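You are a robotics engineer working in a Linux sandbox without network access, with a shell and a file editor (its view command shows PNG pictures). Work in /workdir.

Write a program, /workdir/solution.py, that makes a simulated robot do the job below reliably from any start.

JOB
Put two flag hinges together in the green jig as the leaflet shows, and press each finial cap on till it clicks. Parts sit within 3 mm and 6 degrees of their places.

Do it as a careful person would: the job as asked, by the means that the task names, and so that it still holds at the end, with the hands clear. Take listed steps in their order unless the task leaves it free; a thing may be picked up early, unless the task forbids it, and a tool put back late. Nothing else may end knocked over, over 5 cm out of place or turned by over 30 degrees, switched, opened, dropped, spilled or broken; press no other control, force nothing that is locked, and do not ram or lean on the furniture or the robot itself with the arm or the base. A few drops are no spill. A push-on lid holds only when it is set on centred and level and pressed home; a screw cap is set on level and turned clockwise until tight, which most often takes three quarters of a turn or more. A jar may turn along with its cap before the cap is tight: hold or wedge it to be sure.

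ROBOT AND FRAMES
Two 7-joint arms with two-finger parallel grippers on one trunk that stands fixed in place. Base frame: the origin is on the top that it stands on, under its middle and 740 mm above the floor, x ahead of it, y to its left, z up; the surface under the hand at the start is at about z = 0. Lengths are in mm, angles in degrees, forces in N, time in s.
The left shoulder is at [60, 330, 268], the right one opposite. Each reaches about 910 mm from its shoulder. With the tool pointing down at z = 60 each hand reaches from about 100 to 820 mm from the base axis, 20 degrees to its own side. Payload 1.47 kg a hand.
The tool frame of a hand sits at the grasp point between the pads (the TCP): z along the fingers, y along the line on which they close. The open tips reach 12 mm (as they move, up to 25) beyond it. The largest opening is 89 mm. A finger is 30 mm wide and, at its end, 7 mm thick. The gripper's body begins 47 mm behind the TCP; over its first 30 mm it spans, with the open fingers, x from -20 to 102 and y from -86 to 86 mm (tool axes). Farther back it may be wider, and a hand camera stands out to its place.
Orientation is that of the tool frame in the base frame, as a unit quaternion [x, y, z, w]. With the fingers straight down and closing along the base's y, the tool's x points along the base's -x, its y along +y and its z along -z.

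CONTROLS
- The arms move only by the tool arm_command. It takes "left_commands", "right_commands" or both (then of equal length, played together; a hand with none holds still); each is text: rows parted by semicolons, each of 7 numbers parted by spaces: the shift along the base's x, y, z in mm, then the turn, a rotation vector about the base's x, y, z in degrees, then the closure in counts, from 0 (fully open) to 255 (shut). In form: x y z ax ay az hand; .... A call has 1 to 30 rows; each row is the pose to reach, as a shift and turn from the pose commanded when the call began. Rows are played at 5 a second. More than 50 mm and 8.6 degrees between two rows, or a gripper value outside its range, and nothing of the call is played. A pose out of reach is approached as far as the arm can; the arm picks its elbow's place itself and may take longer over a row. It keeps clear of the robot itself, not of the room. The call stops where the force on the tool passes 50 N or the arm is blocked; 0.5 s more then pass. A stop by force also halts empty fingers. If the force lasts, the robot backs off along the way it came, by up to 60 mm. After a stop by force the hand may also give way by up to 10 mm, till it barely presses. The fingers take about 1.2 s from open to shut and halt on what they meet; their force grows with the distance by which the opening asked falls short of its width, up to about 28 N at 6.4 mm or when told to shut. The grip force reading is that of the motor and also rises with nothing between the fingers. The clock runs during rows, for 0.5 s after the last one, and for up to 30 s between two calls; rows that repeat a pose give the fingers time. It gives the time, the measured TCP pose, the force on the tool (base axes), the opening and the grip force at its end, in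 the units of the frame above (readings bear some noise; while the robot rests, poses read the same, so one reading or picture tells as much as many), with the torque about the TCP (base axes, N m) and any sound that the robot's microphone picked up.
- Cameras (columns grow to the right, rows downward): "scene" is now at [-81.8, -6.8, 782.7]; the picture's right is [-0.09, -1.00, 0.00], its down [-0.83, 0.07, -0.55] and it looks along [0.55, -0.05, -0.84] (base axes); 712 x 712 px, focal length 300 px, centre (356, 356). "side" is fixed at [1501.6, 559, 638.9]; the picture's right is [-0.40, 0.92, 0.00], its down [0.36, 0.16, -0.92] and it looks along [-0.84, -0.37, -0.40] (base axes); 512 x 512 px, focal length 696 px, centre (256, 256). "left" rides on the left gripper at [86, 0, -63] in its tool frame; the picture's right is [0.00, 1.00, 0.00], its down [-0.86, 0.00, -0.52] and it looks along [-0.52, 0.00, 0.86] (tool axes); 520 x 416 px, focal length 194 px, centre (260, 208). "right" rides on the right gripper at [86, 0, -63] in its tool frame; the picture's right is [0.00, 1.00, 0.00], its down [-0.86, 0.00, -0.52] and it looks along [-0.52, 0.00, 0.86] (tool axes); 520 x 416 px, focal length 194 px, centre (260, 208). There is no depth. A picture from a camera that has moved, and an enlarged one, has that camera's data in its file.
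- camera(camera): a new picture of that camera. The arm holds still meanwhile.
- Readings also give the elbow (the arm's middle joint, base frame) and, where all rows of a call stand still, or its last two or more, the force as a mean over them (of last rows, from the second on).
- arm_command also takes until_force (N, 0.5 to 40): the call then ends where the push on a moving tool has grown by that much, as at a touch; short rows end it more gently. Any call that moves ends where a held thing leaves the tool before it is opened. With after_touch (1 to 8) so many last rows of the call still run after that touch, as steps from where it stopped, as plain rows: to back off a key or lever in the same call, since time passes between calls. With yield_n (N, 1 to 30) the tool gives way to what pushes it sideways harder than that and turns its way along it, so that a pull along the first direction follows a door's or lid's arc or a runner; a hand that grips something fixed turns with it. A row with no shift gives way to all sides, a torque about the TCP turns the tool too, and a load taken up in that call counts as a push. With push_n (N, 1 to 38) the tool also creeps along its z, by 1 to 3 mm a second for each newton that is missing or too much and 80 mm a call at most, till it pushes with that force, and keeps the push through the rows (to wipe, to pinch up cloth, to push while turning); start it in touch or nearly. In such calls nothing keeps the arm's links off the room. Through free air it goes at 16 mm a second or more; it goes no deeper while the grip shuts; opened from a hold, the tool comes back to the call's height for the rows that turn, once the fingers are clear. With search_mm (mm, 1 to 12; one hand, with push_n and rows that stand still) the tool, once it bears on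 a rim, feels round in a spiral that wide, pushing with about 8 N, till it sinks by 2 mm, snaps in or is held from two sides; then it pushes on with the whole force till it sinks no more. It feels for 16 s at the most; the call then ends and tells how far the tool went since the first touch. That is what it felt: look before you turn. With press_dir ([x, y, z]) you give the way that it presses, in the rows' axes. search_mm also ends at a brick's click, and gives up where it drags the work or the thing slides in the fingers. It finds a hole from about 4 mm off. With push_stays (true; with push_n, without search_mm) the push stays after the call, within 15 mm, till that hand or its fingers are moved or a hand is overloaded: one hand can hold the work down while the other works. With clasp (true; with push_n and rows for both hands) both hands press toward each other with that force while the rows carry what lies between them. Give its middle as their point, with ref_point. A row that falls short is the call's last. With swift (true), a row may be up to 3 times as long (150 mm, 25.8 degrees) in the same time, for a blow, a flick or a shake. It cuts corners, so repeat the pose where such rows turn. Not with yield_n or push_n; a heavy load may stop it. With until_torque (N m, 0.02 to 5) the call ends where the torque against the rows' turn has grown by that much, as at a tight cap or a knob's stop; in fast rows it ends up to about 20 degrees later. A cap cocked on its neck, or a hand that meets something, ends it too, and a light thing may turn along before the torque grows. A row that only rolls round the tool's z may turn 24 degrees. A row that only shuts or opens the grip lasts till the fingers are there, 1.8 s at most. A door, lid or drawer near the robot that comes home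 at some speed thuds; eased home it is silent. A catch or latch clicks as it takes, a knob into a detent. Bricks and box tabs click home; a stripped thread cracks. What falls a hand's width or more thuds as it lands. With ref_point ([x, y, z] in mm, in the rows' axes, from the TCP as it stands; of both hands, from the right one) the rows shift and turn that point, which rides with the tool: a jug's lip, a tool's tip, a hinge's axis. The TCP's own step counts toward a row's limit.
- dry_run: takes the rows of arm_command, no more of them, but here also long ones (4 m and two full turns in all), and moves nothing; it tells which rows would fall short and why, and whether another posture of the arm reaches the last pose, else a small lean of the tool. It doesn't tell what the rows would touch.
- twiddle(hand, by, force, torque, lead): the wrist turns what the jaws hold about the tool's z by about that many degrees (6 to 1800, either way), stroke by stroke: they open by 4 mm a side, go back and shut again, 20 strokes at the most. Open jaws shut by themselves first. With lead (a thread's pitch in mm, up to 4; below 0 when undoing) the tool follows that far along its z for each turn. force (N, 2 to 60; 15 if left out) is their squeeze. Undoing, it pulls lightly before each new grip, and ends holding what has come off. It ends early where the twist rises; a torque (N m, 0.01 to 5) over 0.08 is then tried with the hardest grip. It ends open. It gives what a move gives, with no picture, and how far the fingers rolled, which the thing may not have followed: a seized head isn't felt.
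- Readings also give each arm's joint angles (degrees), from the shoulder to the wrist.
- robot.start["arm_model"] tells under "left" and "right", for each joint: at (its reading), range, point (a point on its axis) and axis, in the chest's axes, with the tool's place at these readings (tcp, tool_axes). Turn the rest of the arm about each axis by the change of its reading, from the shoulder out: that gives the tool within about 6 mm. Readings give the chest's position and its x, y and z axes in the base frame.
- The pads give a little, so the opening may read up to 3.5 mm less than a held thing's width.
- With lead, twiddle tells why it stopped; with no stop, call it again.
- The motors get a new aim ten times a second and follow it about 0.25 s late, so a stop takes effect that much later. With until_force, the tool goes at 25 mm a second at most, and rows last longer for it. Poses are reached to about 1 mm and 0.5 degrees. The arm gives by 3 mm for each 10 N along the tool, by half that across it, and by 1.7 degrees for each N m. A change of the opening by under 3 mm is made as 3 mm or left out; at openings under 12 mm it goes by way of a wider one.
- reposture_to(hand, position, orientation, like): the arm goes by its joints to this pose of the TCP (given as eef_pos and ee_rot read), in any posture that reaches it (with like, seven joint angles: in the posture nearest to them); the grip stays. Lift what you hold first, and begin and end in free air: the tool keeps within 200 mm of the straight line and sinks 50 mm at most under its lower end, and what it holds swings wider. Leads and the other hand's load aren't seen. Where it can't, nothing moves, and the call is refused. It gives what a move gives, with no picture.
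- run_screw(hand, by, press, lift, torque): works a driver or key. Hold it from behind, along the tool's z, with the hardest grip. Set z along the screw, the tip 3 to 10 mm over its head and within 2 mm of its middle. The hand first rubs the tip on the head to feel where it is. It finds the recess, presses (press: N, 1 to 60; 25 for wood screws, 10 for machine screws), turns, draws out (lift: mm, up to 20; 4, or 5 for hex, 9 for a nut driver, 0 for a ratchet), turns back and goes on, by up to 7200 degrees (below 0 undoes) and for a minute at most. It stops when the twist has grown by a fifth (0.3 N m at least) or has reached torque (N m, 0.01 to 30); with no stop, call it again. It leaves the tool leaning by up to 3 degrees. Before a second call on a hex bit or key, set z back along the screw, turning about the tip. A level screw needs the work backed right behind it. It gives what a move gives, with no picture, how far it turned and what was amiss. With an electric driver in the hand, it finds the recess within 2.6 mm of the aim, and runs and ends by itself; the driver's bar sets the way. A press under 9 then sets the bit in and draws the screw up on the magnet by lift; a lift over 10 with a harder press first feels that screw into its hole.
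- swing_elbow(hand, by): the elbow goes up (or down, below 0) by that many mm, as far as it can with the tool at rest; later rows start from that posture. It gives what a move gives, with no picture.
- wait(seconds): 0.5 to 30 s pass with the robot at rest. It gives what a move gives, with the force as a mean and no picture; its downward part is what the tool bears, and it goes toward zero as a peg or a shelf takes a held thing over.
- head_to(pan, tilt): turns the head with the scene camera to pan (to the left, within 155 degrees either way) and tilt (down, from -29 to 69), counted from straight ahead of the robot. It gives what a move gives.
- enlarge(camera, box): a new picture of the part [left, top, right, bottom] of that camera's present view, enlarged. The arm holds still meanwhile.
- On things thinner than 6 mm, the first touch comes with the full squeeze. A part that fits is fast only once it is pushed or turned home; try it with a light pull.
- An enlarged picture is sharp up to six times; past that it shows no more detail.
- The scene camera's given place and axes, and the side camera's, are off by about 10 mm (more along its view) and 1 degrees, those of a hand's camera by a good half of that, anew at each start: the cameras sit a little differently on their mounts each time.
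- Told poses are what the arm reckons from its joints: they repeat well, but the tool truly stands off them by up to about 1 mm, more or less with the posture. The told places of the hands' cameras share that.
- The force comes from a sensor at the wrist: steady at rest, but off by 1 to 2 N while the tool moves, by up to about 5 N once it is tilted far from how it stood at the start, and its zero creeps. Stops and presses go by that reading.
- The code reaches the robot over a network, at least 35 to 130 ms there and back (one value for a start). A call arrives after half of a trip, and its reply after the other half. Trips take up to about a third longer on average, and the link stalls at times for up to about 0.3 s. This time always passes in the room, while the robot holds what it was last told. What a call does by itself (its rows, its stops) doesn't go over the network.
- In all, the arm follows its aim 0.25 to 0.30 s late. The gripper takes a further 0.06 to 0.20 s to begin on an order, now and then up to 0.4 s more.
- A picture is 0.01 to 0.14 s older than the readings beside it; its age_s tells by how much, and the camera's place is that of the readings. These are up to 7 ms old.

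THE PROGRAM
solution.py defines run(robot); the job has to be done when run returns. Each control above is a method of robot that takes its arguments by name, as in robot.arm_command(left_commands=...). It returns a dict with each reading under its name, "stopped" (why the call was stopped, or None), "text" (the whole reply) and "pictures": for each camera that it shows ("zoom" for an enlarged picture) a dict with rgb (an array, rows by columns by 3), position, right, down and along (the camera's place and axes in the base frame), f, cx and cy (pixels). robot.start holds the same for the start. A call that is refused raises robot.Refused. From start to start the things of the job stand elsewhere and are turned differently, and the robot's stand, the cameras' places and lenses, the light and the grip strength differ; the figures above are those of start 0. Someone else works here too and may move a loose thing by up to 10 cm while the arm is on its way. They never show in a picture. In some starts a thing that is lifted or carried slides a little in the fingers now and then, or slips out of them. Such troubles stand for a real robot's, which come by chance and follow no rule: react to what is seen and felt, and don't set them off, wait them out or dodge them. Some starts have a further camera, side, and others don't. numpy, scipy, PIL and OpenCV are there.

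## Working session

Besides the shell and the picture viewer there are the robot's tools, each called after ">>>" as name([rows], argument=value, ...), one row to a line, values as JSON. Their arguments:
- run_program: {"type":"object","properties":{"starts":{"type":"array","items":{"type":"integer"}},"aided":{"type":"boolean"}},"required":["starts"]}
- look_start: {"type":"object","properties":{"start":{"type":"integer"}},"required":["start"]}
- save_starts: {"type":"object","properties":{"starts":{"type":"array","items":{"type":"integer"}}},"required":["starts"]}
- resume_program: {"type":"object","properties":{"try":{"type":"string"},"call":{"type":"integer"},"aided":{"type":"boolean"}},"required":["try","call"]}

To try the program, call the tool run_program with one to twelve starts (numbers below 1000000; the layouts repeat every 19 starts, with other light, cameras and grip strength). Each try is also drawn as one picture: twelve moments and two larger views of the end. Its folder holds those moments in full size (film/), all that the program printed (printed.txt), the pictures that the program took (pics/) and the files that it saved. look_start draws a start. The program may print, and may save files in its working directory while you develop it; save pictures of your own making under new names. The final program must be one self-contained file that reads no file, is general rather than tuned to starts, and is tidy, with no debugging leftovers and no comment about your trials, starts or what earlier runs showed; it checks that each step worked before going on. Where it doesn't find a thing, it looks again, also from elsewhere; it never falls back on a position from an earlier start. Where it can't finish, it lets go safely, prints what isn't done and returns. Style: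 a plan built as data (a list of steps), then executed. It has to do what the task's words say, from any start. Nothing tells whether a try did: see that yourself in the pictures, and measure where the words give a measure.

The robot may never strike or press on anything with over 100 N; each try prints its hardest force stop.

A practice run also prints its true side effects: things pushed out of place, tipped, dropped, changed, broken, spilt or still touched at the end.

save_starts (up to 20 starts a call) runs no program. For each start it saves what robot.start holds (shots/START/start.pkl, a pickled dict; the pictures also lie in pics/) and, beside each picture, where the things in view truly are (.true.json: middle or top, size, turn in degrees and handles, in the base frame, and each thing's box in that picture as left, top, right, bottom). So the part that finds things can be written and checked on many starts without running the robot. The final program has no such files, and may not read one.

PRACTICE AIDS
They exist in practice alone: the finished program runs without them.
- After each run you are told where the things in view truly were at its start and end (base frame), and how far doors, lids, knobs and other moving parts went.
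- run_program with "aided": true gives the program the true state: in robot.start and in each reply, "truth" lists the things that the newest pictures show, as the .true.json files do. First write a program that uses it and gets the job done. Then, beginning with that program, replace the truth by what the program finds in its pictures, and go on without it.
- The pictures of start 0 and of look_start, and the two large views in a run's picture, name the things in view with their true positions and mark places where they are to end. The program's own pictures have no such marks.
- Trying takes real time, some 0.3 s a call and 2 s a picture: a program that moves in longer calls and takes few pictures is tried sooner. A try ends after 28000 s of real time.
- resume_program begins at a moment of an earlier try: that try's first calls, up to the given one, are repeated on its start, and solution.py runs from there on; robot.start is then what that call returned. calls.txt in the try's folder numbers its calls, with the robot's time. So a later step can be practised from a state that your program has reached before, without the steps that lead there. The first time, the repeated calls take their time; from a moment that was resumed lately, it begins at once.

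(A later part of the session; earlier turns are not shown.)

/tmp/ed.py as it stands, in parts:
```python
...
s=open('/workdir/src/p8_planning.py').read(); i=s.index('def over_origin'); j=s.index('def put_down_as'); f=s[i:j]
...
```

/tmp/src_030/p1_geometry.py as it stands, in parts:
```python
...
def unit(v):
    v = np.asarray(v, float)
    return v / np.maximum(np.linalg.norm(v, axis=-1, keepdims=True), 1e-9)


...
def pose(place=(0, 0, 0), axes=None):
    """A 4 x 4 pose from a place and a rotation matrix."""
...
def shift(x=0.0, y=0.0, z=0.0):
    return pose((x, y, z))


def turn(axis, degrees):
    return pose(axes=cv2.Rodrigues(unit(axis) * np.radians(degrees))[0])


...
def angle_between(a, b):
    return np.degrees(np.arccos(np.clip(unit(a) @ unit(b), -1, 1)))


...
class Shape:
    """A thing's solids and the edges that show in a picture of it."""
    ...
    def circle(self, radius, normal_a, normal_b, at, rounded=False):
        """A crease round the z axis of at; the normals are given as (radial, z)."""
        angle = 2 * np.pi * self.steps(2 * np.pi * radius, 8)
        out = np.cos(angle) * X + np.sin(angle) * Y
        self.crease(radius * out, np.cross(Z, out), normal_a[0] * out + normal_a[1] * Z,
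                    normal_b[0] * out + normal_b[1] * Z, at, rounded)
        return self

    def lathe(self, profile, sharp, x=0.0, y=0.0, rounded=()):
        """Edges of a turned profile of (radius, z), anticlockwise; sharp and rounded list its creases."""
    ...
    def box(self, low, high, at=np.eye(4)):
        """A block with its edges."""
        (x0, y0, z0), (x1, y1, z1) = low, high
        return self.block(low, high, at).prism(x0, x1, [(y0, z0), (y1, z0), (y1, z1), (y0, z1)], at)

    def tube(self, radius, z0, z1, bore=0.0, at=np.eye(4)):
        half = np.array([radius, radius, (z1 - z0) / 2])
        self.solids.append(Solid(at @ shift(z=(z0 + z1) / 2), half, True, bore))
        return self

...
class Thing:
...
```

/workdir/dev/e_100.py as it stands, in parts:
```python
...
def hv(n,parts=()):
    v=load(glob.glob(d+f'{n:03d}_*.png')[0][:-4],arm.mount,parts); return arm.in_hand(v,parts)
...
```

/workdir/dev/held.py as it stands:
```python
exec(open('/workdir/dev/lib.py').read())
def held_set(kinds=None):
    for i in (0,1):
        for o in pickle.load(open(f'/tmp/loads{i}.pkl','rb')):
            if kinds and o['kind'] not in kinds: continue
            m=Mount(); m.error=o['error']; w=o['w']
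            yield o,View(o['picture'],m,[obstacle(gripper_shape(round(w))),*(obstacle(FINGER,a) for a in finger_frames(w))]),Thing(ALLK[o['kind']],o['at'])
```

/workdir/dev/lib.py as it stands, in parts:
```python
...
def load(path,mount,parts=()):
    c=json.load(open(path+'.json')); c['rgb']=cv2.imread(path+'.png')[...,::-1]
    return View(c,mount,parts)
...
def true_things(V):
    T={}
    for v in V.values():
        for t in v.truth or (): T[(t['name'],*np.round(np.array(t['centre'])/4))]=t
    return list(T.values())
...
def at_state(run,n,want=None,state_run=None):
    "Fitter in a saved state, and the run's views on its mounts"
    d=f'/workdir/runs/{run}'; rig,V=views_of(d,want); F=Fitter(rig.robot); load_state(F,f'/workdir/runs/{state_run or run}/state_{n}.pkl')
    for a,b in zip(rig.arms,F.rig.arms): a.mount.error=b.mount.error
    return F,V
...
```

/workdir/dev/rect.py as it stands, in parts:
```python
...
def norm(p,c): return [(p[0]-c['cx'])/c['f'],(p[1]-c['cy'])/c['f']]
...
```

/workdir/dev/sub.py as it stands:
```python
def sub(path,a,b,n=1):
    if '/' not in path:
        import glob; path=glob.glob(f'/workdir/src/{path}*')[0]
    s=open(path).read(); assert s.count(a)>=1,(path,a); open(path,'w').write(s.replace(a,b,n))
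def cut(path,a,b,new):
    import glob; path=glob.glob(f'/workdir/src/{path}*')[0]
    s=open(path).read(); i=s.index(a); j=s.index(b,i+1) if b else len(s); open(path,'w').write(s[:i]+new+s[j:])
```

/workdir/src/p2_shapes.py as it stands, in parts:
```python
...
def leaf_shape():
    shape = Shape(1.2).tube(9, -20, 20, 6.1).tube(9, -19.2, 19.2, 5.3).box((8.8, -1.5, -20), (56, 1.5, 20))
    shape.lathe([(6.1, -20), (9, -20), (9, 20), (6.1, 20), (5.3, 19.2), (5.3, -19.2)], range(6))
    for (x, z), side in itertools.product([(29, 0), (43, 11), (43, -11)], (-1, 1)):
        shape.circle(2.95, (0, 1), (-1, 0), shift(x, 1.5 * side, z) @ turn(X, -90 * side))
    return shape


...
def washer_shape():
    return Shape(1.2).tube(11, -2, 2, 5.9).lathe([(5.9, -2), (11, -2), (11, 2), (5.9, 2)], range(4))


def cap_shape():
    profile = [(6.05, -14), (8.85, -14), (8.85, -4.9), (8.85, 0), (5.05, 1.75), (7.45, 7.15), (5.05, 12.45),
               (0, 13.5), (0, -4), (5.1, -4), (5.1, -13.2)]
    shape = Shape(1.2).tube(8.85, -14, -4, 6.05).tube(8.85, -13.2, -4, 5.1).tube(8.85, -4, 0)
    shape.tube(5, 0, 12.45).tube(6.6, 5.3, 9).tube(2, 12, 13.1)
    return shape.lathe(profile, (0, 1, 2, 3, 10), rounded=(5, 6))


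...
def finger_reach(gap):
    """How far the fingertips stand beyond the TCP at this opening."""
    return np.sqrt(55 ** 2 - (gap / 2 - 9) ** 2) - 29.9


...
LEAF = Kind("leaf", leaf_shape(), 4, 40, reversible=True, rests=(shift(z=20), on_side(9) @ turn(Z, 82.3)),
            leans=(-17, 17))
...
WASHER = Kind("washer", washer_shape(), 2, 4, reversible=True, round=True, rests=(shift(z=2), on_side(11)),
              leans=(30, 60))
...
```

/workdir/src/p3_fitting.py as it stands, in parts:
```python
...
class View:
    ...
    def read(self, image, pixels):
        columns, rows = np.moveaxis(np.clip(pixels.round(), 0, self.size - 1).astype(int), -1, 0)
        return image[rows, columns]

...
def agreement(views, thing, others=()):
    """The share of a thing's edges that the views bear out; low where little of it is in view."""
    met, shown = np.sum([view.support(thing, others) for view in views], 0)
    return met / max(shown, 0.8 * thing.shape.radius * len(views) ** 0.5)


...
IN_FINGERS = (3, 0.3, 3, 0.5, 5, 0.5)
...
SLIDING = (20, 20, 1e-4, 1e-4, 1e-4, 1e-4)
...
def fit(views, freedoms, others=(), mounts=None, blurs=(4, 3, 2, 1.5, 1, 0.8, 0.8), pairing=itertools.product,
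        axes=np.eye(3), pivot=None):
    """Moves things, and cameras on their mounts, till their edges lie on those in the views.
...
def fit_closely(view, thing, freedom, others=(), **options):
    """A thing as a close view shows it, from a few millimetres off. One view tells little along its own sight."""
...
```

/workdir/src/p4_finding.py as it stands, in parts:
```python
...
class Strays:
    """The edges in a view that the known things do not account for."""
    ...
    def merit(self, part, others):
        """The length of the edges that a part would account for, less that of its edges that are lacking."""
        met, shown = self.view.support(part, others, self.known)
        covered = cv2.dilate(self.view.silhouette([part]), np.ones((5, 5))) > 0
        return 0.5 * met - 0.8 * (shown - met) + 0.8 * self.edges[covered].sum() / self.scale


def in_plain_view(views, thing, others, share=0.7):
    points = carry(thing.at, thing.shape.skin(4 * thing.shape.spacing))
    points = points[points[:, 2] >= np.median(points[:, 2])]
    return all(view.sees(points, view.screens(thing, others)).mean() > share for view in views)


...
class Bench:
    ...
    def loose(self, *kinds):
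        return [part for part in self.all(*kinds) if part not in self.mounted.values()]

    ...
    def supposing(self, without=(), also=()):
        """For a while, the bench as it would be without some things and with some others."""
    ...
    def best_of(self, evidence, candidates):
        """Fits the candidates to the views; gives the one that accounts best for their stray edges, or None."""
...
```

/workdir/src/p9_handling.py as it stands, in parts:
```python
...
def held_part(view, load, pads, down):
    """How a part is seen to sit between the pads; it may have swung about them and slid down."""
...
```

View /workdir/dev/v.png

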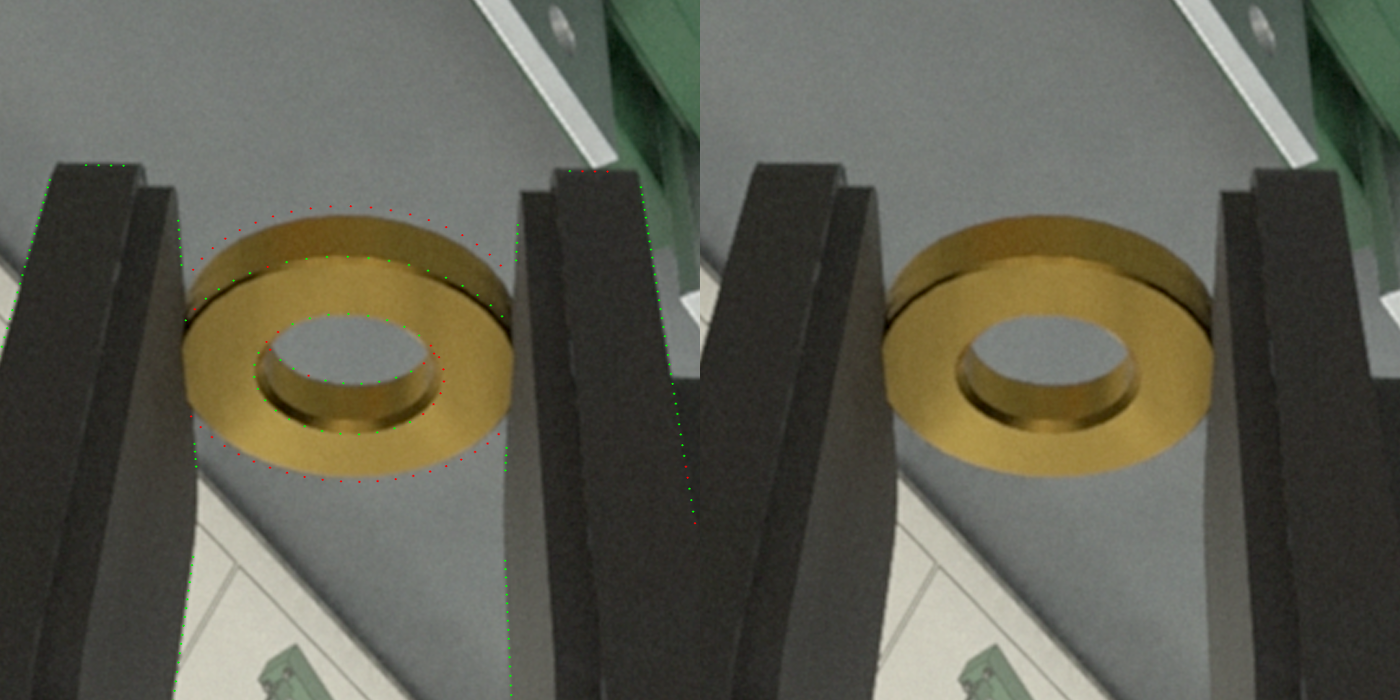

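```bash
cd /workdir && grep -n -A22 "def lathe" src/p1_geometry.py; grep -n -A14 "def circle" src/p1_geometry.py; grep -n -A26 "def edges" src/p1_geometry.py; cat > /tmp/a.py <<'E'
exec(open('/workdir/dev/held.py').read())
def wash(c,b,bore=5.3,R=11,h=2,idx=range(8)):
    half = [(R, h-c), (R-c, h), (bore+b, h), (bore, h-b)]
    shape = Shape(1.2).tube(R-c, -h, h, bore+b).tube(R, c-h, h-c, bore+b).tube(R, b-h, h-b, bore)
    return shape.lathe([*half, *((r, -z) for r, z in half[::-1])], idx)
def leaf(c):
    shape = Shape(1.2).tube(9-c, -20, 20, 6.1).tube(9,c-20,20-c,6.1).tube(9, -19.2, 19.2, 5.3).box((8.8, -1.5, -20), (56, 1.5, 20))
    shape.lathe([(6.1, -20), (9-c, -20), (9,c-20),(9,20-c),(9-c, 20), (6.1, 20), (5.3, 19.2), (5.3, -19.2)], range(8))
    for (x, z), side in itertools.product([(29, 0), (43, 11), (43, -11)], (-1, 1)):
        shape.circle(2.95, (0, 1), (-1, 0), shift(x, 1.5 * side, z) @ turn(X, -90 * side))
    return shape
def test(K,name,shape,S):
    object.__setattr__(K,'shape',shape); a=[]
    for o,v,t in S:
        tr=Thing(K,pose(o['c']-t.middle)@t.at); s=tr
        for _ in range(3): s=fit_closely(v,s,IN_FINGERS)
        u=unit(tr.middle-v.eye); a.append(((s.middle-o['c'])@u,s.score))
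    print(name,np.percentile(a,[0,5,50,95,100],axis=0).T.ravel())
S=list(held_set(['washer']))
test(WASHER,'old',washer_shape(),S)
for c,b in ((.3,.6),(.4,.6),(.5,.6),(.5,.8),(.4,.8),(.6,.8)): test(WASHER,(c,b),wash(c,b),S)
S=list(held_set(['leaf']))[::2]
test(LEAF,'old',leaf_shape(),S)
for c in (.3,.5): test(LEAF,c,leaf(c),S)
E
python3 /tmp/a.py
```

```text
165:    def lathe(self, profile, sharp, x=0.0, y=0.0, rounded=()):
166-        """Edges of a turned profile of (radius, z), anticlockwise; sharp and rounded list its creases."""
167-        profile = np.array(profile, float)
168-        runs = np.roll(profile, -1, 0) - profile
169-        normals = unit(runs[:, ::-1] * [1, -1])
170-        for i in (*sharp, *rounded):
171-            self.circle(profile[i, 0], normals[i - 1], normals[i], shift(x, y, profile[i, 1]), i in rounded)
172-        for corner, run, normal in zip(profile, runs, normals):
173-            if normal[0] > 0.2:
174-                rows = [[x, y, *p, *normal] for p in corner + run * self.steps(np.linalg.norm(run))]
175-                self.flanks = np.concatenate([self.flanks, rows])
176-        return self
177-
178-    def prism(self, x0, x1, section, at=np.eye(4), foot=True):
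179-        """Edges of an anticlockwise (y, z) section drawn out along x; its first side is its foot."""
180-        corners = np.array([[0, y, z] for y, z in section], float)
181-        normals = unit(np.cross(np.roll(corners, -1, 0) - corners, X))
182-        for i, corner in enumerate(corners):
183-            after = corners[(i + 1) % len(corners)]
184-            if foot or i > 1:
185-                self.line(corner + x0 * X, corner + x1 * X, normals[i - 1], normals[i], at)
186-            if foot or i > 0:
187-                self.line(corner + x0 * X, after + x0 * X, normals[i], -X, at)
157:    def circle(self, radius, normal_a, normal_b, at, rounded=False):
158-        """A crease round the z axis of at; the normals are given as (radial, z)."""
159-        angle = 2 * np.pi * self.steps(2 * np.pi * radius, 8)
160-        out = np.cos(angle) * X + np.sin(angle) * Y
161-        self.crease(radius * out, np.cross(Z, out), normal_a[0] * out + normal_a[1] * Z,
162-                    normal_b[0] * out + normal_b[1] * Z, at, rounded)
163-        return self
164-
165-    def lathe(self, profile, sharp, x=0.0, y=0.0, rounded=()):
166-        """Edges of a turned profile of (radius, z), anticlockwise; sharp and rounded list its creases."""
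167-        profile = np.array(profile, float)
168-        runs = np.roll(profile, -1, 0) - profile
169-        normals = unit(runs[:, ::-1] * [1, -1])
170-        for i in (*sharp, *rounded):
171-            self.circle(profile[i, 0], normals[i - 1], normals[i], shift(x, y, profile[i, 1]), i in rounded)
230:    def edges(self, eye):
231-        """All edge points and tangents for this eye, and which of them it sees."""
232-        points, tangents, normal_a, normal_b = self.creases.transpose(1, 0, 2)
233-        sight = unit(eye - points)
234-        away, toward = np.sort([(sight * normal_a).sum(1), (sight * normal_b).sum(1)], 0)
235-        found = [(points, tangents, (toward > 0.03) & ((away < 0.03) | ~self.rounded))]
236-        x, y, radius, z, normal_r, normal_z = self.flanks.T
237-        reach = np.hypot(eye[0] - x, eye[1] - y) + 1e-9
238-        cosine = (radius - normal_z * (eye[2] - z) / normal_r) / reach
239-        for side in (-1, 1):
240-            angle = np.arctan2(eye[1] - y, eye[0] - x) + side * np.arccos(np.clip(cosine, -1, 1))
241-            c, s = np.cos(angle), np.sin(angle)
242-            found.append((np.column_stack([x + radius * c, y + radius * s, z]),
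243-                          np.column_stack([-normal_z * c, -normal_z * s, normal_r]), np.abs(cosine) < 0.9))
244-        points, tangents, facing = (np.concatenate(column) for column in zip(*found))
245-        return points, tangents, facing & ~self.hides(points, eye, -0.08)
246-
247-
248-@dataclass(eq=False)
249-class Kind:
250-    """What is known of a sort of thing. A part's frame lies at the middle of its axis, z along it."""
251-    name: str
252-    shape: Shape
253-    count: int = 1
254-    height: float = 0.0
255-    reversible: bool = False                    # it is the same either way up
256-    round: bool = False                         # it is the same at any turn about its axis
old [0.82 1.23 2.42 3.87 4.12 0.75 0.8  0.84 0.94 0.98]
(0.3, 0.6) [-0.37 -0.32  0.44  1.7   2.01  0.71  0.75  0.79  0.83  0.87]
(0.4, 0.6) [-1.09 -1.04 -0.23  0.8   1.11  0.66  0.74  0.79  0.82  0.83]
(0.5, 0.6) [-2.06 -1.52 -0.83  0.16  0.51  0.62  0.74  0.78  0.81  0.83]
(0.5, 0.8) [-2.14 -1.66 -0.95 -0.02  0.41  0.61  0.71  0.76  0.8   0.82]
(0.4, 0.8) [-1.2  -1.02 -0.23  0.82  1.21  0.65  0.73  0.77  0.81  0.84]
(0.6, 0.8) [-2.79 -2.48 -1.58 -0.44 -0.04  0.59  0.7   0.75  0.8   0.81]
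old [-0.79  0.09  1.15  3.68 17.87  0.6   0.68  0.78  0.88  0.91]
0.3 [-0.81 -0.01  0.72  2.03 17.69  0.55  0.69  0.77  0.85  0.91]
0.5 [-1.68 -0.31  0.39  1.17 17.24  0.52  0.66  0.75  0.88  0.91]
```

```bash
cd /workdir && ls dev runs | tr '\n' ' '; sed -n 120,380p src/p4_finding.py
```

```text
dev: base.py build.sh cal0.pkl cal1.pkl cmp.py e_100.py e_bias.py e_cap.py e_dry.py e_fix.py e_fix2.py e_held.py e_parts.py e_parts.sh e_pin.py e_pin2.py e_pin3.py e_plan.py e_ref.py e_self.py e_surv.py e_x.py final_v1.py held.py kin.py leaflet.png lib.py links.py links.txt lint.py m0.png m1.png m2.png meas1.py meas2.py meas3.py meas4.py meas5.py mo.py mont.py o.sh pp.py probe_old.py rec.py rect.py s.sh sub.py sv.py t_dry.py t_job.py t_open.py t_press.py t_ref.py t_servo.py t_survey.py tab.py v.png v2.png  runs: 002_start5 004_start0 005_start0 006_start19 006_start20 006_start21 006_start22 006_start23 006_start24 006_start25 006_start26 006_start27 006_start28 007_start29 007_start30 007_start31 007_start32 007_start33 007_start34 007_start35 007_start36 007_start37 008_start4 009_start38 009_start41 009_start43 009_start46 009_start48 009_start49 009_start50 009_start51 009_start53 009_start55 010_start1 010_start13 010_start22 010_start25 010_start31 010_start36 010_start55 010_start7 011_start0 011_start5 012_start0 012_start1 012_start2 012_start3 012_start4 012_start5 012_start6 012_start7 012_start8 012_start9 013_start0 014_start0 015_start0 016_start0 017_start0 018_start0 019_start0 020_start0 021_start0 022_start0 023_start1 023_start2 023_start3 023_start4 024_start4 025_start1 026_start3 026_start4 026_start5 026_start6 026_start7 026_start8 027_start10 027_start11 027_start12 027_start5 027_start6 027_start9 028_start12 028_start13 028_start14 028_start15 028_start16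 028_start17 028_start18 029_start0 030_start63 030_start69 030_start70 030_start72 030_start74 030_start75 031_start75 031_start78 031_start79 031_start81 031_start83 031_start85 032_start80 032_start84 032_start85 032_start86 032_start87 032_start94 033_start100 033_start95 033_start96 033_start97 033_start99 # NOTES (dev only)
        self.view = view
        self.scale = view.scale(view.on_level(view.size / 2, 15))
        lines = np.zeros(view.size[::-1], np.uint8)
        for thing in things:
            for pixel in view.outline(thing, view.screens(thing, things))[1].round().astype(int):
                cv2.circle(lines, tuple(pixel), int(0.5 * thing.shape.spacing * self.scale + 1), 1, -1)
        self.known = lines | view.silhouette([thing for thing in things if thing.kind not in TOPS]) | ~view.free
        sharp = cv2.GaussianBlur(view.tones, (0, 0), 0.6) - 0.7 * cv2.GaussianBlur(view.tones, (0, 0), 6)
        dx, dy = (cv2.Scharr(sharp, -1, *way, scale=0.04) for way in ((1, 0), (0, 1)))
        self.products = [product.mean(-1) for product in (dx * dx, dx * dy, dy * dy)]
        least = 10 * max(3.0, 2.2 * view.grain)
        edges = cv2.Canny(np.int16(10 * dx), np.int16(10 * dy), least, 1.4 * least, L2gradient=True)
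        self.edges = (edges > 0) & (cv2.dilate(self.known, np.ones((2 * int(self.scale + 0.5) + 1,) * 2)) == 0)

    def crowds(self):
        """Points on the bench round which such edges run both ways, the clearest first."""
        weights = self.edges * self.scale / (self.products[0] + self.products[2] + 1e-6)
        xx, xy, yy = (cv2.GaussianBlur(weights * product, (0, 0), 8 * self.scale) for product in self.products)
        crowd = xx + yy - np.hypot(xx - yy, 2 * xy)
        peaks = (crowd > 0.018) & (crowd == cv2.dilate(crowd, np.ones((int(30 * self.scale),) * 2)))
        return self.view.on_level(np.argwhere(peaks)[np.argsort(-crowd[peaks]), ::-1], 15)

    def length_round(self, point):
        """The length of such edges within 25 mm of a point."""
        pixels = np.argwhere(self.edges)[:, ::-1]
        return (np.linalg.norm(pixels - self.view.project(point), axis=1) < 25 * self.scale).sum() / self.scale

    def merit(self, part, others):
        """The length of the edges that a part would account for, less that of its edges that are lacking."""
        met, shown = self.view.support(part, others, self.known)
        covered = cv2.dilate(self.view.silhouette([part]), np.ones((5, 5))) > 0
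        return 0.5 * met - 0.8 * (shown - met) + 0.8 * self.edges[covered].sum() / self.scale


def in_plain_view(views, thing, others, share=0.7):
    points = carry(thing.at, thing.shape.skin(4 * thing.shape.spacing))
    points = points[points[:, 2] >= np.median(points[:, 2])]
    return all(view.sees(points, view.screens(thing, others)).mean() > share for view in views)


def up_at_rest(part):
    """The direction that would point up if a part lay in the nearest attitude of rest."""
    ups = [part.at[:3, :3] @ (rest[2, :3] * [1, flip, flip])
           for rest, flip in itertools.product(part.kind.rests, (1, -1)[:1 + part.kind.reversible])]
    return max(ups, key=lambda up: up[2])


def squared_up(part, slack):
    """A part's pose, set exactly into an attitude of rest if it is within some degrees of one."""
    at = part.at @ turn(X, 180) if part.kind.reversible and part.at[2, 2] < 0 else part.at
    if part.kind.round:
        at = frame(at[:3, 3], at[:3, 2], -Z + 1e-3 * X)
    up = up_at_rest(part.placed(at))
    if angle_between(up, Z) < slack:
        return pose(part.middle) @ turn(np.cross(up, Z), angle_between(up, Z)) @ pose(-part.middle) @ at
    return at


def is_leaning(part):
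    return angle_between(up_at_rest(part.placed(squared_up(part, 0))), Z) > 3


class Bench:
    """What is known of the things on the table."""

    def __init__(self):
        self.things = []
        self.mounted = {}       # seat -> the part that sits there
        self.suspects = []      # what looked somewhat like a part

    def all(self, *kinds):
        return [thing for thing in self.things if thing.kind in kinds]

    def loose(self, *kinds):
        return [part for part in self.all(*kinds) if part not in self.mounted.values()]

    def besides(self, thing):
        return [other for other in self.things if other is not thing]

    def missing(self, kinds):
        return [kind for kind in kinds if len(self.all(kind)) < kind.count]

    @property
    def jig(self):
        return self.all(JIG)[0]

    def depth_on_pin(self, part):
        """How far down a pin in the jig a part is; 0 if it is on none."""
        for pin in self.mounted.values():
            if pin.kind is PIN and np.linalg.norm((part.at - pin.at)[:2, 3]) < 9:
                return max(PIN_TIP - part.lowest, 0)
        return 0

    def is_hemmed_in(self, part):
        """Whether something that stands higher than a part's underside is close beside it."""
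        points = carry(part.at, part.shape.skin(8))[:, None] + grid((-12, 0, 12), (-12, 0, 12), (3,))
        return clearance(points, self.besides(part), 1).min() < 0

    def on_jig(self):
        """The loose parts that lie on the jig, or reach over it."""
        def reach(part):
            return -self.jig.clearance(carry(part.at, part.shape.skin(8)) * [1, 1, 0] + JIG_TOP / 2 * Z).min()

        return [part for part in self.loose(*PARTS) if reach(part) > 7 and not self.depth_on_pin(part)]

    @contextmanager
    def supposing(self, without=(), also=()):
        """For a while, the bench as it would be without some things and with some others."""
        things = self.things
        self.things = [thing for thing in things if thing not in without] + list(also)
        try:
            yield
        finally:
            self.things = things

    def find_fixture(self, views, kind, middle, reach):
        """The fixture of this kind that the views bear out best, apart from those that are known; or None."""
        found = []
        for guess in locate(views, kind, middle, reach):
            fit(views, {guess: ON_TOP}, self.things, blurs=(6, 5, 4, 3, 2, 1.5, 1))
            foot = carry(guess.at, guess.shape.skin(20)) * [1, 1, 0] + Z
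            guess.score = agreement(views, guess, self.things) * np.clip(guess.score / 0.5, 0, 1)
            if guess.score > FIXTURE_SEEN and (clearance(foot, self.all(*FIXTURES), 1) < 0).mean() < 0.03:
                found.append(guess)
        return max(found, key=lambda guess: guess.score, default=None)

    def identify(self, views, board):
        """Tells from its pegs and holes which board this is, and which way round."""
        guesses = [Thing(kind, board.at @ turn(Z, spin)) for kind in BOARDS for spin in (0, 180)]
        with self.supposing(without=[board]):
            for guess in guesses:
                fit(views, {guess: ON_TOP}, self.things, blurs=(6, 4, 3, 2, 1.5, 1))
                guess.score = agreement(views, guess, self.things)
        best = max(guesses, key=lambda guess: guess.score)
        board.kind, board.at = best.kind, best.at

    def falls(self, part, way):
        """How far a part has to go along a downward way to meet the table, and each top that lies in its way."""
        points = carry(part.at, part.shape.skin(4))
        yield -points[:, 2].min() / way[2]
        for top in self.all(*TOPS):
            plate = top.shape.solids[0]
            depths = (2 * plate.half[2] - points[:, 2]) / way[2]
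            over = plate.clearance(carry(inverse(top.at), points + depths[:, None] * way - 2 * Z)) < -1.5
            if over.any():
                yield depths[over].min()

    def settle(self, part, way, on, back):
        """Moves a part by up to so many mm on along a downward way, or back, to rest on the table or a top."""
        part.at = pose(way * min((fall for fall in self.falls(part, way) if -back < fall < on), default=0)) @ part.at

    def laid(self, pin):
        """A fallen pin as it lies across the table and the tops under it."""
        over = pose(pin.middle + 60 * Z) @ turn(Z, heading(pin.at[:, 2]))
        pins = [pin.placed(over @ turn(Y, tilt)) for tilt in 92.3 + np.arange(-24, 25)]
        pins = [one.placed(shift(z=-min(self.falls(one, -Z))) @ one.at) for one in pins]
        return min(pins, key=lambda one: carry(one.at, -9 * Z)[2])

    def guesses(self, strays, point, kind):
        """Poses round a point in which a part would roughly match the stray edges of one view."""
        view = strays.view
        edge_map = EdgeMap(view, point, 2.2 * kind.shape.radius + 20, strays.known)
        for group in attitudes(kind):
            parts = [Thing(kind, at) for at in group]
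            place = view.on_level(view.project(point), parts[0].middle[2]) * [1, 1, 0]
            matches = [edge_map.slide(part.placed(pose(place) @ part.at), 0.9 * kind.shape.radius) for part in parts]
            peaks = [match for i, match in enumerate(matches)
                     if match.score >= max(0.2, matches[i - 1].score, matches[(i + 1) % len(matches)].score)]
            for match in sorted(peaks, key=lambda peak: -peak.score)[:2]:
                sight = unit(match.middle - view.eye)
                resting = [match.placed(pose(fall * sight) @ match.at) for fall in self.falls(match, sight)]
                yield from (guess for guess in resting if fits_in(guess, self.all(*TOPS)))

    def best_of(self, evidence, candidates):
        """Fits the candidates to the views; gives the one that accounts best for their stray edges, or None."""
        if not candidates:
            return None
        views = [strays.view for strays in evidence]
        near = [thing for thing in self.things if thing.clearance(candidates[0].middle[None])[0] < 200]
        coarse = [view.shrunk(view.scale(candidates[0].middle) / 1.2) for view in views]
        for part in candidates:
            fit(coarse, {part: RESTING}, near, blurs=(2.5, 1.6, 1))
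        candidates = [part for part in candidates if any(has_its_colour(view, part) for view in coarse)]
        candidates = sorted(candidates, key=lambda part: -agreement(coarse, part, near))[:8]

        def weigh(part, freedom):
            fit(views, {part: freedom}, near, blurs=(3, 2, 1.5, 1, 0.8, 0.8))
            part.score = np.mean([strays.merit(part, near) for strays in evidence]) / part.shape.radius
            return part.score

        found = []
        for part in sorted(candidates, key=lambda part: -weigh(part, FREE))[:3]:
            flat = part.placed(squared_up(part, 25))
            self.settle(flat, unit(part.middle - np.mean([view.eye for view in views], 0)), 30, 10)
            fallen = part.kind is PIN and part.at[2, 2] < 0.5
            flat = self.laid(part) if fallen else flat
            weigh(flat, ON_TOP)
            part.at, part.score = squared_up(part, 0), LEANING * part.score
            self.settle(part, -Z, 4, 4)
            may_be_flat = bool(fallen or not is_leaning(flat) and is_borne(flat, near))
            found += [flat] * may_be_flat + [part] * bool(not may_be_flat or part.offset_from(flat) > 3)
        return max((part for part in found if part.score > PART_SUSPECTED and fits_in(part, near)),
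                   key=lambda part: part.score, default=None)

    def check_fixtures(self, views):
        for leaflet in self.all(LEAFLET):
            fit(views, {leaflet: (2, 2, 1e-4, 1e-4, 1e-4, 0.1)}, self.things)
        for board in self.all(*BOARDS):
            if in_plain_view(views, board, (), 0.6):
                fit(views, {board: ON_TOP}, self.things)
                if agreement(views, board, self.things) < FIXTURE_SEEN:
                    self.things.remove(board)

    def check_nests(self, views):
        """Sees which holes and pegs hold a part; gives those parts."""
        nested = []
        for top, kind in itertools.product(self.all(*TOPS), PARTS):
            for nest in NESTS.get((top.kind, kind), ()):
                part = Thing(kind, top.at @ pose(nest))
                known = [other for other in self.all(kind) if distance(other.at, part.at) < 6]
                others = [thing for thing in self.things if thing not in known]
                if in_plain_view(views, part, others, 0.6) and not set(known) & {*self.mounted.values()}:
                    fit(views, {part: NESTED if kind is PIN else SLIDING}, others)
                    there = agreement(views, part, others) > 0.5 and any(has_its_colour(view, part) for view in views)
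                    known = [part.placed(squared_up(part, 10))] * bool(there)
                    self.things = others + known
                nested += known
        return nested

    def check_part(self, views, part, afresh):
        """Measures a part again, if asked afresh with no regard to how it seemed to lie; forgets it if it is gone."""
        self.things.remove(part)
        evidence = [Strays(view, self.things) for view in views]
        guesses = self.guesses(evidence[0], part.middle, part.kind) if afresh else ()
        found = self.best_of(evidence, [part.placed(part.at), *guesses])
        if found and found.score > PART_SEEN:
            part.at, part.score = found.at, found.score
            self.things.append(part)

    def discover(self, views):
        """Adds the parts that account for stray edges."""
        evidence = [Strays(view, self.things) for view in views]
        for first, point in [(i, point) for i, strays in enumerate(evidence) for point in strays.crowds()[:12]]:
            if min(strays.length_round(point) for strays in evidence) > 25:
                kinds = dict.fromkeys([LEAF, RING, CAP, *self.missing(PARTS)])
                guesses = [guess for kind in kinds for guess in self.guesses(evidence[first], point, kind)]
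                part = self.best_of(evidence, guesses)
                if part and part.score > PART_SEEN and in_plain_view(views, part, self.things, 0.6):
                    self.things.append(part)
                    evidence = [Strays(view, self.things) for view in views]
                elif part:
                    self.suspects.append(part)

    def update(self, views, doubted=None):
        """Brings what is known of one place up to date with views of it from different sides."""
        self.check_fixtures(views)
        nested = self.check_nests(views)
        for part in self.loose(*PARTS):
            if part not in nested and in_plain_view(views, part, self.things, 0.4 if part is doubted else 0.85):
                self.check_part(views, part, part is doubted)
        self.discover(views)
```

```bash
cd /workdir && cat dev/e_parts.py dev/e_parts.sh
```

```text
exec(open('/workdir/dev/lib.py').read())
ims=[]; good={}; bad=[]
for s in map(int,sys.argv[2:]):
    b,T,TT=survey_data(s); t0=time.time(); n=0; FX=list(b.things)
    FX+=[Thing(k,pose(x)) for k in(PIN,WASHER) for x in carry(FX[2].at,NESTS[PIN_BOARD,k])]
    for v in T:
        b.things=list(FX); S=Strays(v,b.things)
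        for p in S.crowds():
            px=v.project(p)
            if (np.minimum(px,v.size-px)<35).any() or v.sample(cv2.dilate(v.silhouette(b.all(*PARTS)),np.ones((15,15))),p): continue
            o=[w for w in T if w is not v and w.sees(p+grid((-30,30),(-30,30),(0,)),FX[1:2]).all()]
            if not o: continue
            w=min(o,key=lambda w:abs(angle_between(w.eye-p,v.eye-p)-25))
            EV=[S,Strays(w,b.things)]; r=b.best_of(EV,[g for k in (LEAF,RING,CAP) for g in b.guesses(S,p,k)],b.things); n+=1
            near=min(TT,key=lambda t:np.linalg.norm(v.project(np.array(t['centre']))-px)); dn=np.linalg.norm(v.project(np.array(near['centre']))-px)
            ok=False
            if r:
                t=min([t for t in TT if KN[t['name']] is r.kind],key=lambda t:np.linalg.norm(r.middle-t['centre'])); e=np.linalg.norm(r.middle-t['centre'])
                tilt=angle_between(r.at[:3,2],Z); dt=abs(min(tilt,180-tilt)-min(t['tilt'],180-t['tilt'])); ok=e<5 and dt<15
                m=sum(x.merit(r,b.things) for x in EV)/r.shape.radius/2
                if not ok: print('bad',s,v.n,r.kind.name,'%.2f e%.0f'%(m,e))
                if ok: good.setdefault(r.kind.name,[]).append((m,e,dt))
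                b.things.append(r); S=Strays(v,b.things)
            if (r and not ok) or (dn<18 and not ok):
                im=draw(v,[r] if r else [],k=2); c=(2*px).astype(int); im=np.pad(im,((80,80),(80,80),(0,0)))[c[1]:c[1]+160,c[0]:c[0]+160].copy()
                cv2.putText(im,f'{s}.{v.n} '+(f'{r.kind.name[-4:]} {r.score:.2f}' if r else '-'),(2,12),0,.45,(0,255,255)); ims.append(im)
                if r: cv2.putText(im,f'e{e:.0f} t{dt:.0f}',(2,152),0,.45,(0,255,255))
    print(s,n,'%.1fs'%(time.time()-t0),end='; ')
for k,g in good.items(): g=np.array(g); print(k,len(g),np.percentile(g[:,0],[0,10,25,50]),np.percentile(g[:,1],[50,90]),np.percentile(g[:,2],[50,90]))
sheet(ims[:50],8,sys.argv[1]); print(len(ims))
cd /workdir; export OMP_NUM_THREADS=1 OPENBLAS_NUM_THREADS=1; (python3 dev/e_parts.py /tmp/v1.png 4 38 41 43 46 48 & python3 dev/e_parts.py /tmp/v2.png 49 50 51 53 55; wait); python3 -c "
import cv2,numpy as np
cv2.imwrite('dev/v.png',np.vstack([cv2.imread(f'/tmp/v{i}.png') for i in(1,2)]))"
```

```bash
cd /workdir && export OMP_NUM_THREADS=1 OPENBLAS_NUM_THREADS=1 && cat > /tmp/b.py <<'E'
exec(open('/workdir/dev/lib.py').read())
exec('def wash'+open('/tmp/a.py').read().split('def wash')[1].split('def test')[0])
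SH={LEAF:(leaf_shape(),leaf(.5)),WASHER:(washer_shape(),wash(.4,.6))}; R={LEAF:[],WASHER:[]}
for d in sorted(glob.glob('/workdir/runs/03[012]_*'))[int(sys.argv[1])::2]:
    run=os.path.basename(d); L=[l.split() for l in open(d+'/out.txt') if l.startswith('==')]
    a=int([l for l in L if l[2:5]==['find','the','parts']][0][1]); b=int([l for l in L if l[2]=='make'][0][1])
    F,V=at_state(run,b,set(range(a-12,b+1))); TT=true_things(V); B=F.bench
    for p in B.loose(LEAF,WASHER):
        vs=[v for v in V.values() if not v.whole and in_plain_view([v],p,B.things,.85)]
        pairs=[(v,w) for v,w in itertools.combinations(vs,2) if angle_between(v.eye-p.middle,w.eye-p.middle)>15][:2]
        for pr in pairs:
            row=[]
            for sh in SH[p.kind]:
                p.kind.shape=sh; q=Thing(p.kind,p.at)
                with B.supposing(without=[p]):
                    if p.kind is LEAF: r=B.best_of([Strays(v,B.things) for v in pr],[q])
                    else:
                        fit(pr,{q:SLIDING},B.things); r=q; r.score=np.mean([Strays(v,B.things).merit(q,B.things) for v in pr])/q.shape.radius
                    if r: row+=[r.score,agreement(pr,r,B.things),min(np.linalg.norm(r.middle-t['centre']) for t in TT)]
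                    else: row+=[0,0,99]
            R[p.kind].append(row)
for k,a in R.items(): print(k.name,len(a)); print(np.percentile(a,[0,5,25,50,90],axis=0))
E
(python3 /tmp/b.py 0 > /tmp/b0 & python3 /tmp/b.py 1 >/tmp/b1; wait); cat /tmp/b0 /tmp/b1; grep -n "^PART_\|^LEANING" src/p4_finding.py
```

```text
leaf 71
[[ 2.16  0.35  0.22  2.17  0.33  0.22]
 [ 4.39  0.44  0.37  4.49  0.45  0.41]
 [ 6.03  0.58  0.76  6.26  0.59  0.78]
 [ 7.19  0.64  1.17  7.5   0.66  1.2 ]
 [10.86  0.74  2.42 11.1   0.76  2.52]]
washer 15
[[ 6.15  0.68  0.61  7.25  0.71  0.6 ]
 [ 6.19  0.69  0.61  7.26  0.71  0.61]
 [ 6.4   0.71  0.66  8.01  0.76  0.67]
 [ 6.48  0.77  1.11  8.4   0.81  1.09]
 [ 8.65  0.94  1.6  10.8   0.93  1.46]]
leaf 70
[[ 2.83  0.44  0.09  2.9   0.42  0.1 ]
 [ 3.89  0.47  0.34  3.99  0.5   0.36]
 [ 6.02  0.59  0.73  6.47  0.6   0.69]
 [ 7.31  0.65  1.05  7.54  0.66  1.05]
 [10.55  0.74  1.8  10.95  0.76  1.71]]
washer 14
[[5.58 0.65 0.09 6.41 0.65 0.07]
 [6.18 0.65 0.11 7.24 0.67 0.08]
 [6.68 0.69 0.21 8.3  0.77 0.21]
 [6.9  0.77 0.46 8.79 0.81 0.48]
 [7.95 0.83 0.72 9.91 0.88 0.75]]
5:PART_SEEN, FIXTURE_SEEN = 3.2, 0.25     # the scores from which things count as seen
6:PART_SUSPECTED = 1.8                    # the score from which a place is worth a closer look
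7:LEANING = 0.8                           # the share of its score that is left to a part that does not lie flat
```

```bash
cd /workdir && export OMP_NUM_THREADS=1 OPENBLAS_NUM_THREADS=1 && grep -n -A9 "def tube" src/p1_geometry.py; grep -n "solids\[" src/*; python3 - <<'E'
import sys; sys.path.insert(0,'dev')
from sub import sub,cut
cut('p2','def leaf_shape():','def cap_shape():','''def sleeve(radius, half, chamfer, lead_in):
    """A turned part that goes over a pin, with all its edges broken."""
    end = [(radius, half - chamfer), (radius - chamfer, half), (BORE + lead_in, half), (BORE, half - lead_in)]
    shape = Shape(1.2).tube(radius - chamfer, -half, half, BORE + lead_in)
    shape.tube(radius, chamfer - half, half - chamfer, BORE + lead_in).tube(radius, lead_in - half, half - lead_in, BORE)
    return shape.lathe([*end, *((r, -z) for r, z in end[::-1])], range(8))


def leaf_shape():
    shape = sleeve(9, 20, 0.5, 0.8).box((8.8, -1.5, -20), (56, 1.5, 20))
    for (x, z), side in itertools.product([(29, 0), (43, 11), (43, -11)], (-1, 1)):
        shape.circle(2.95, (0, 1), (-1, 0), shift(x, 1.5 * side, z) @ turn(X, -90 * side))
    return shape


def ring_shape():
    shape = sleeve(11, 4, 0.5, 0.8)
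    for z in (-1.73, 1.73):
        shape.circle(11, (1, 0), (1, 0), shift(z=z))
    return shape


''')
sub('p2','washer_shape()','sleeve(11, 2, 0.4, 0.6)')
sub('p2','PIN_HEAD = 10.0','PIN_HEAD, BORE = 10.0, 5.3')
E
cat > dev/e_held2.py <<'E'
exec(open('/workdir/dev/held.py').read())
from collections import defaultdict
R=defaultdict(list)
for o,v,t in held_set():
    down=-o['tool'][2,:3]; s=held_part(v,t,(finger_reach(o['w'])-7)*Z,down)
    s=s if s.score>=.35 else t
    e=o['tool'][:3,:3]@(s.middle-o['c']); tl=angle_between((o['tool']@s.at)[:3,2],Z); dt=abs(min(tl,180-tl)-min(o['tilt'],180-o['tilt']))
    R[o['kind']].append((np.linalg.norm(e[:2]),abs(e[2]),dt,s.score))
    if np.linalg.norm(e[:2])>2.2 or dt>4 or s.score<.5: print(o['run'],o['n'],o['kind'],o['w'],e,'dt %.0f s %.2f'%(dt,s.score),s.middle-t.middle)
for k,a in R.items(): print(k,len(a),np.percentile(a,[2,50,90,100],axis=0).T.ravel())
E
python3 dev/e_held2.py; python3 dev/e_100.py | grep -v "0.4[0-9] fine"
```

```text
201:    def tube(self, radius, z0, z1, bore=0.0, at=np.eye(4)):
202-        half = np.array([radius, radius, (z1 - z0) / 2])
203-        self.solids.append(Solid(at @ shift(z=(z0 + z1) / 2), half, True, bore))
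204-        return self
205-
206-    def rod(self, a, b, radius):
207-        run = np.subtract(b, a)
208-        return self.tube(radius, 0, np.linalg.norm(run), at=frame(a, run, (0.53, 0.67, 0.19)))
209-
210-    @cached_property
src/p4_finding.py:20:    face = kind.shape.solids[0]
src/p4_finding.py:36:    poses = level_poses(places) @ LEAFLET.shape.solids[0].at
src/p4_finding.py:261:            plate = top.shape.solids[0]
027_start12 308 leaf 18.0 [-1.07 -0.31  1.49] dt 5 s 0.72 [ 0.26 -0.29  0.15]
027_start12 310 leaf 18.0 [-1.16 -0.81  1.47] dt 9 s 0.68 [-0.1  -0.01 -0.06]
031_start81 241 leaf 18.0 [-2.46 -1.09 -2.16] dt 1 s 0.76 [0.07 0.05 0.08]
031_start81 638 cap 18.0 [-1.8   0.23 -0.1 ] dt 1 s 0.00 [0. 0. 0.]
031_start75 207 leaf 3.0 [ 0.32 -5.67  1.83] dt 15 s 0.63 [ 0.01 -0.04  0.01]
031_start79 377 cap 28.0 [1.81 1.33 0.68] dt 1 s 0.76 [-0.39 -0.51 -0.51]
thrust ring 68 [0.08 0.58 0.95 1.33 0.04 0.38 0.91 1.41 0.04 0.32 0.62 1.37 0.6  0.7  0.79 0.82]
leaf 159 [ 0.15  0.58  1.07  5.68  0.02  0.45  1.13  3.25  0.05  0.27  0.79 14.83  0.62  0.75  0.86  0.94]
washer 46 [0.14 0.66 1.11 1.38 0.04 0.35 0.77 1.15 0.1  0.39 0.64 0.94 0.73 0.79 0.82 0.83]
cap 78 [0.18 0.77 1.48 2.24 0.03 0.44 1.11 1.53 0.16 0.84 1.69 3.7  0.53 0.67 0.73 0.76]
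right
0.953492135898777 [ 3.98  4.38  1.48 -0.2  -0.18 -0.61]
[ 0.    0.   18.06]
453 [ 0.3   0.06 23.07] -6.7 0.80 fine 0.91
453 [-2.85 -0.08 24.46] -17.8 0.53 fine 0.44
453 [-3.96 -0.19 25.54] -17.1 0.52 fine 0.47
470 [-0.15  0.1  23.76] -7.5 0.80 fine 0.90
470 [-1.62  0.03 24.99] -8.9 0.67 fine 0.60
470 [-3.88 -0.12 30.01] -15.8 0.51 fine 0.54
470 [-4.59 -0.12 30.83] -15.5 0.51 fine 0.54
472 [-0.11  0.11 23.72] -7.5 0.79 fine 0.91
472 [-1.95  0.   25.32] -8.8 0.65 fine 0.62
472 [-3.45 -0.18 29.54] -16.0 0.50 fine 0.53
472 [-4.23 -0.17 30.4 ] -15.6 0.50 fine 0.53
[np.float64(-10.37998347362532), np.float64(10.572159424767214)] [np.float64(0.9560262358904766), np.float64(0.9329997607812758)]
[ 2.36  0.22 21.08] 0.7345251254314213
```

```bash
cd /workdir && export OMP_NUM_THREADS=1 && for n in 453 470 472; do python3 -c "
import json;j=json.load(open('runs/033_start100/pics/${n}_zoom.json'));print(j['f'],j['cx'],j['cy'])"; done; grep -n -A14 "def view" src/p5_robot.py; cat >> dev/e_100.py <<'E'
for n in (453,470):
  for nom in ((1,0,20.8),(0,0,23.3),(2.5,0,21.2)):
    t=Thing(WASHER,pose(nom)@turn(Y,187.5)); s=held_part(hv(n,hand),t,pads,unit(np.array([.13,0,.99]))); print('held',n,nom,s.middle,'%.2f'%s.score)
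E
python3 dev/e_100.py | grep held
```

```text
838.9 294.7 21.7
838.9 294.7 21.7
885.0 294.3 22.9
183:    def view(self, point=None, radius=None):
184-        """A picture from the hand's camera: all of it, or enlarged to so many mm round a point."""
185-        if point is None:
186-            picture = self.rig.robot.camera(camera=self.side)["pictures"][self.side]
187-        else:
188-            whole = self.whole_view()
189-            half = whole.size / 2 * np.clip(2 * radius * whole.scale(point) / whole.size[1], 1 / 6, 1)
190-            middle = np.clip(whole.project(point), half, whole.size - half)
191-            box = np.round([*(middle - half), *(middle + half)]).astype(int).tolist()
192-            picture = self.rig.robot.enlarge(camera=self.side, box=box)["pictures"]["zoom"]
193-        return View(picture, self.mount, self.rig.bodies())
194-
195-    def in_hand(self, view, robot_parts):
196-        """The same view in the tool's frame."""
197-        return View(seen_from(view.picture, self.camera), self.mount, robot_parts)
held 453 (1, 0, 20.8) [ 1.76  0.15 21.54] 0.76
held 453 (0, 0, 23.3) [ 0.05  0.05 23.35] 0.78
held 453 (2.5, 0, 21.2) [ 2.27  0.19 20.99] 0.75
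held 470 (1, 0, 20.8) [ 1.85  0.2  21.63] 0.75
held 470 (0, 0, 23.3) [ 0.14  0.12 23.44] 0.78
held 470 (2.5, 0, 21.2) [ 2.36  0.22 21.08] 0.73
```

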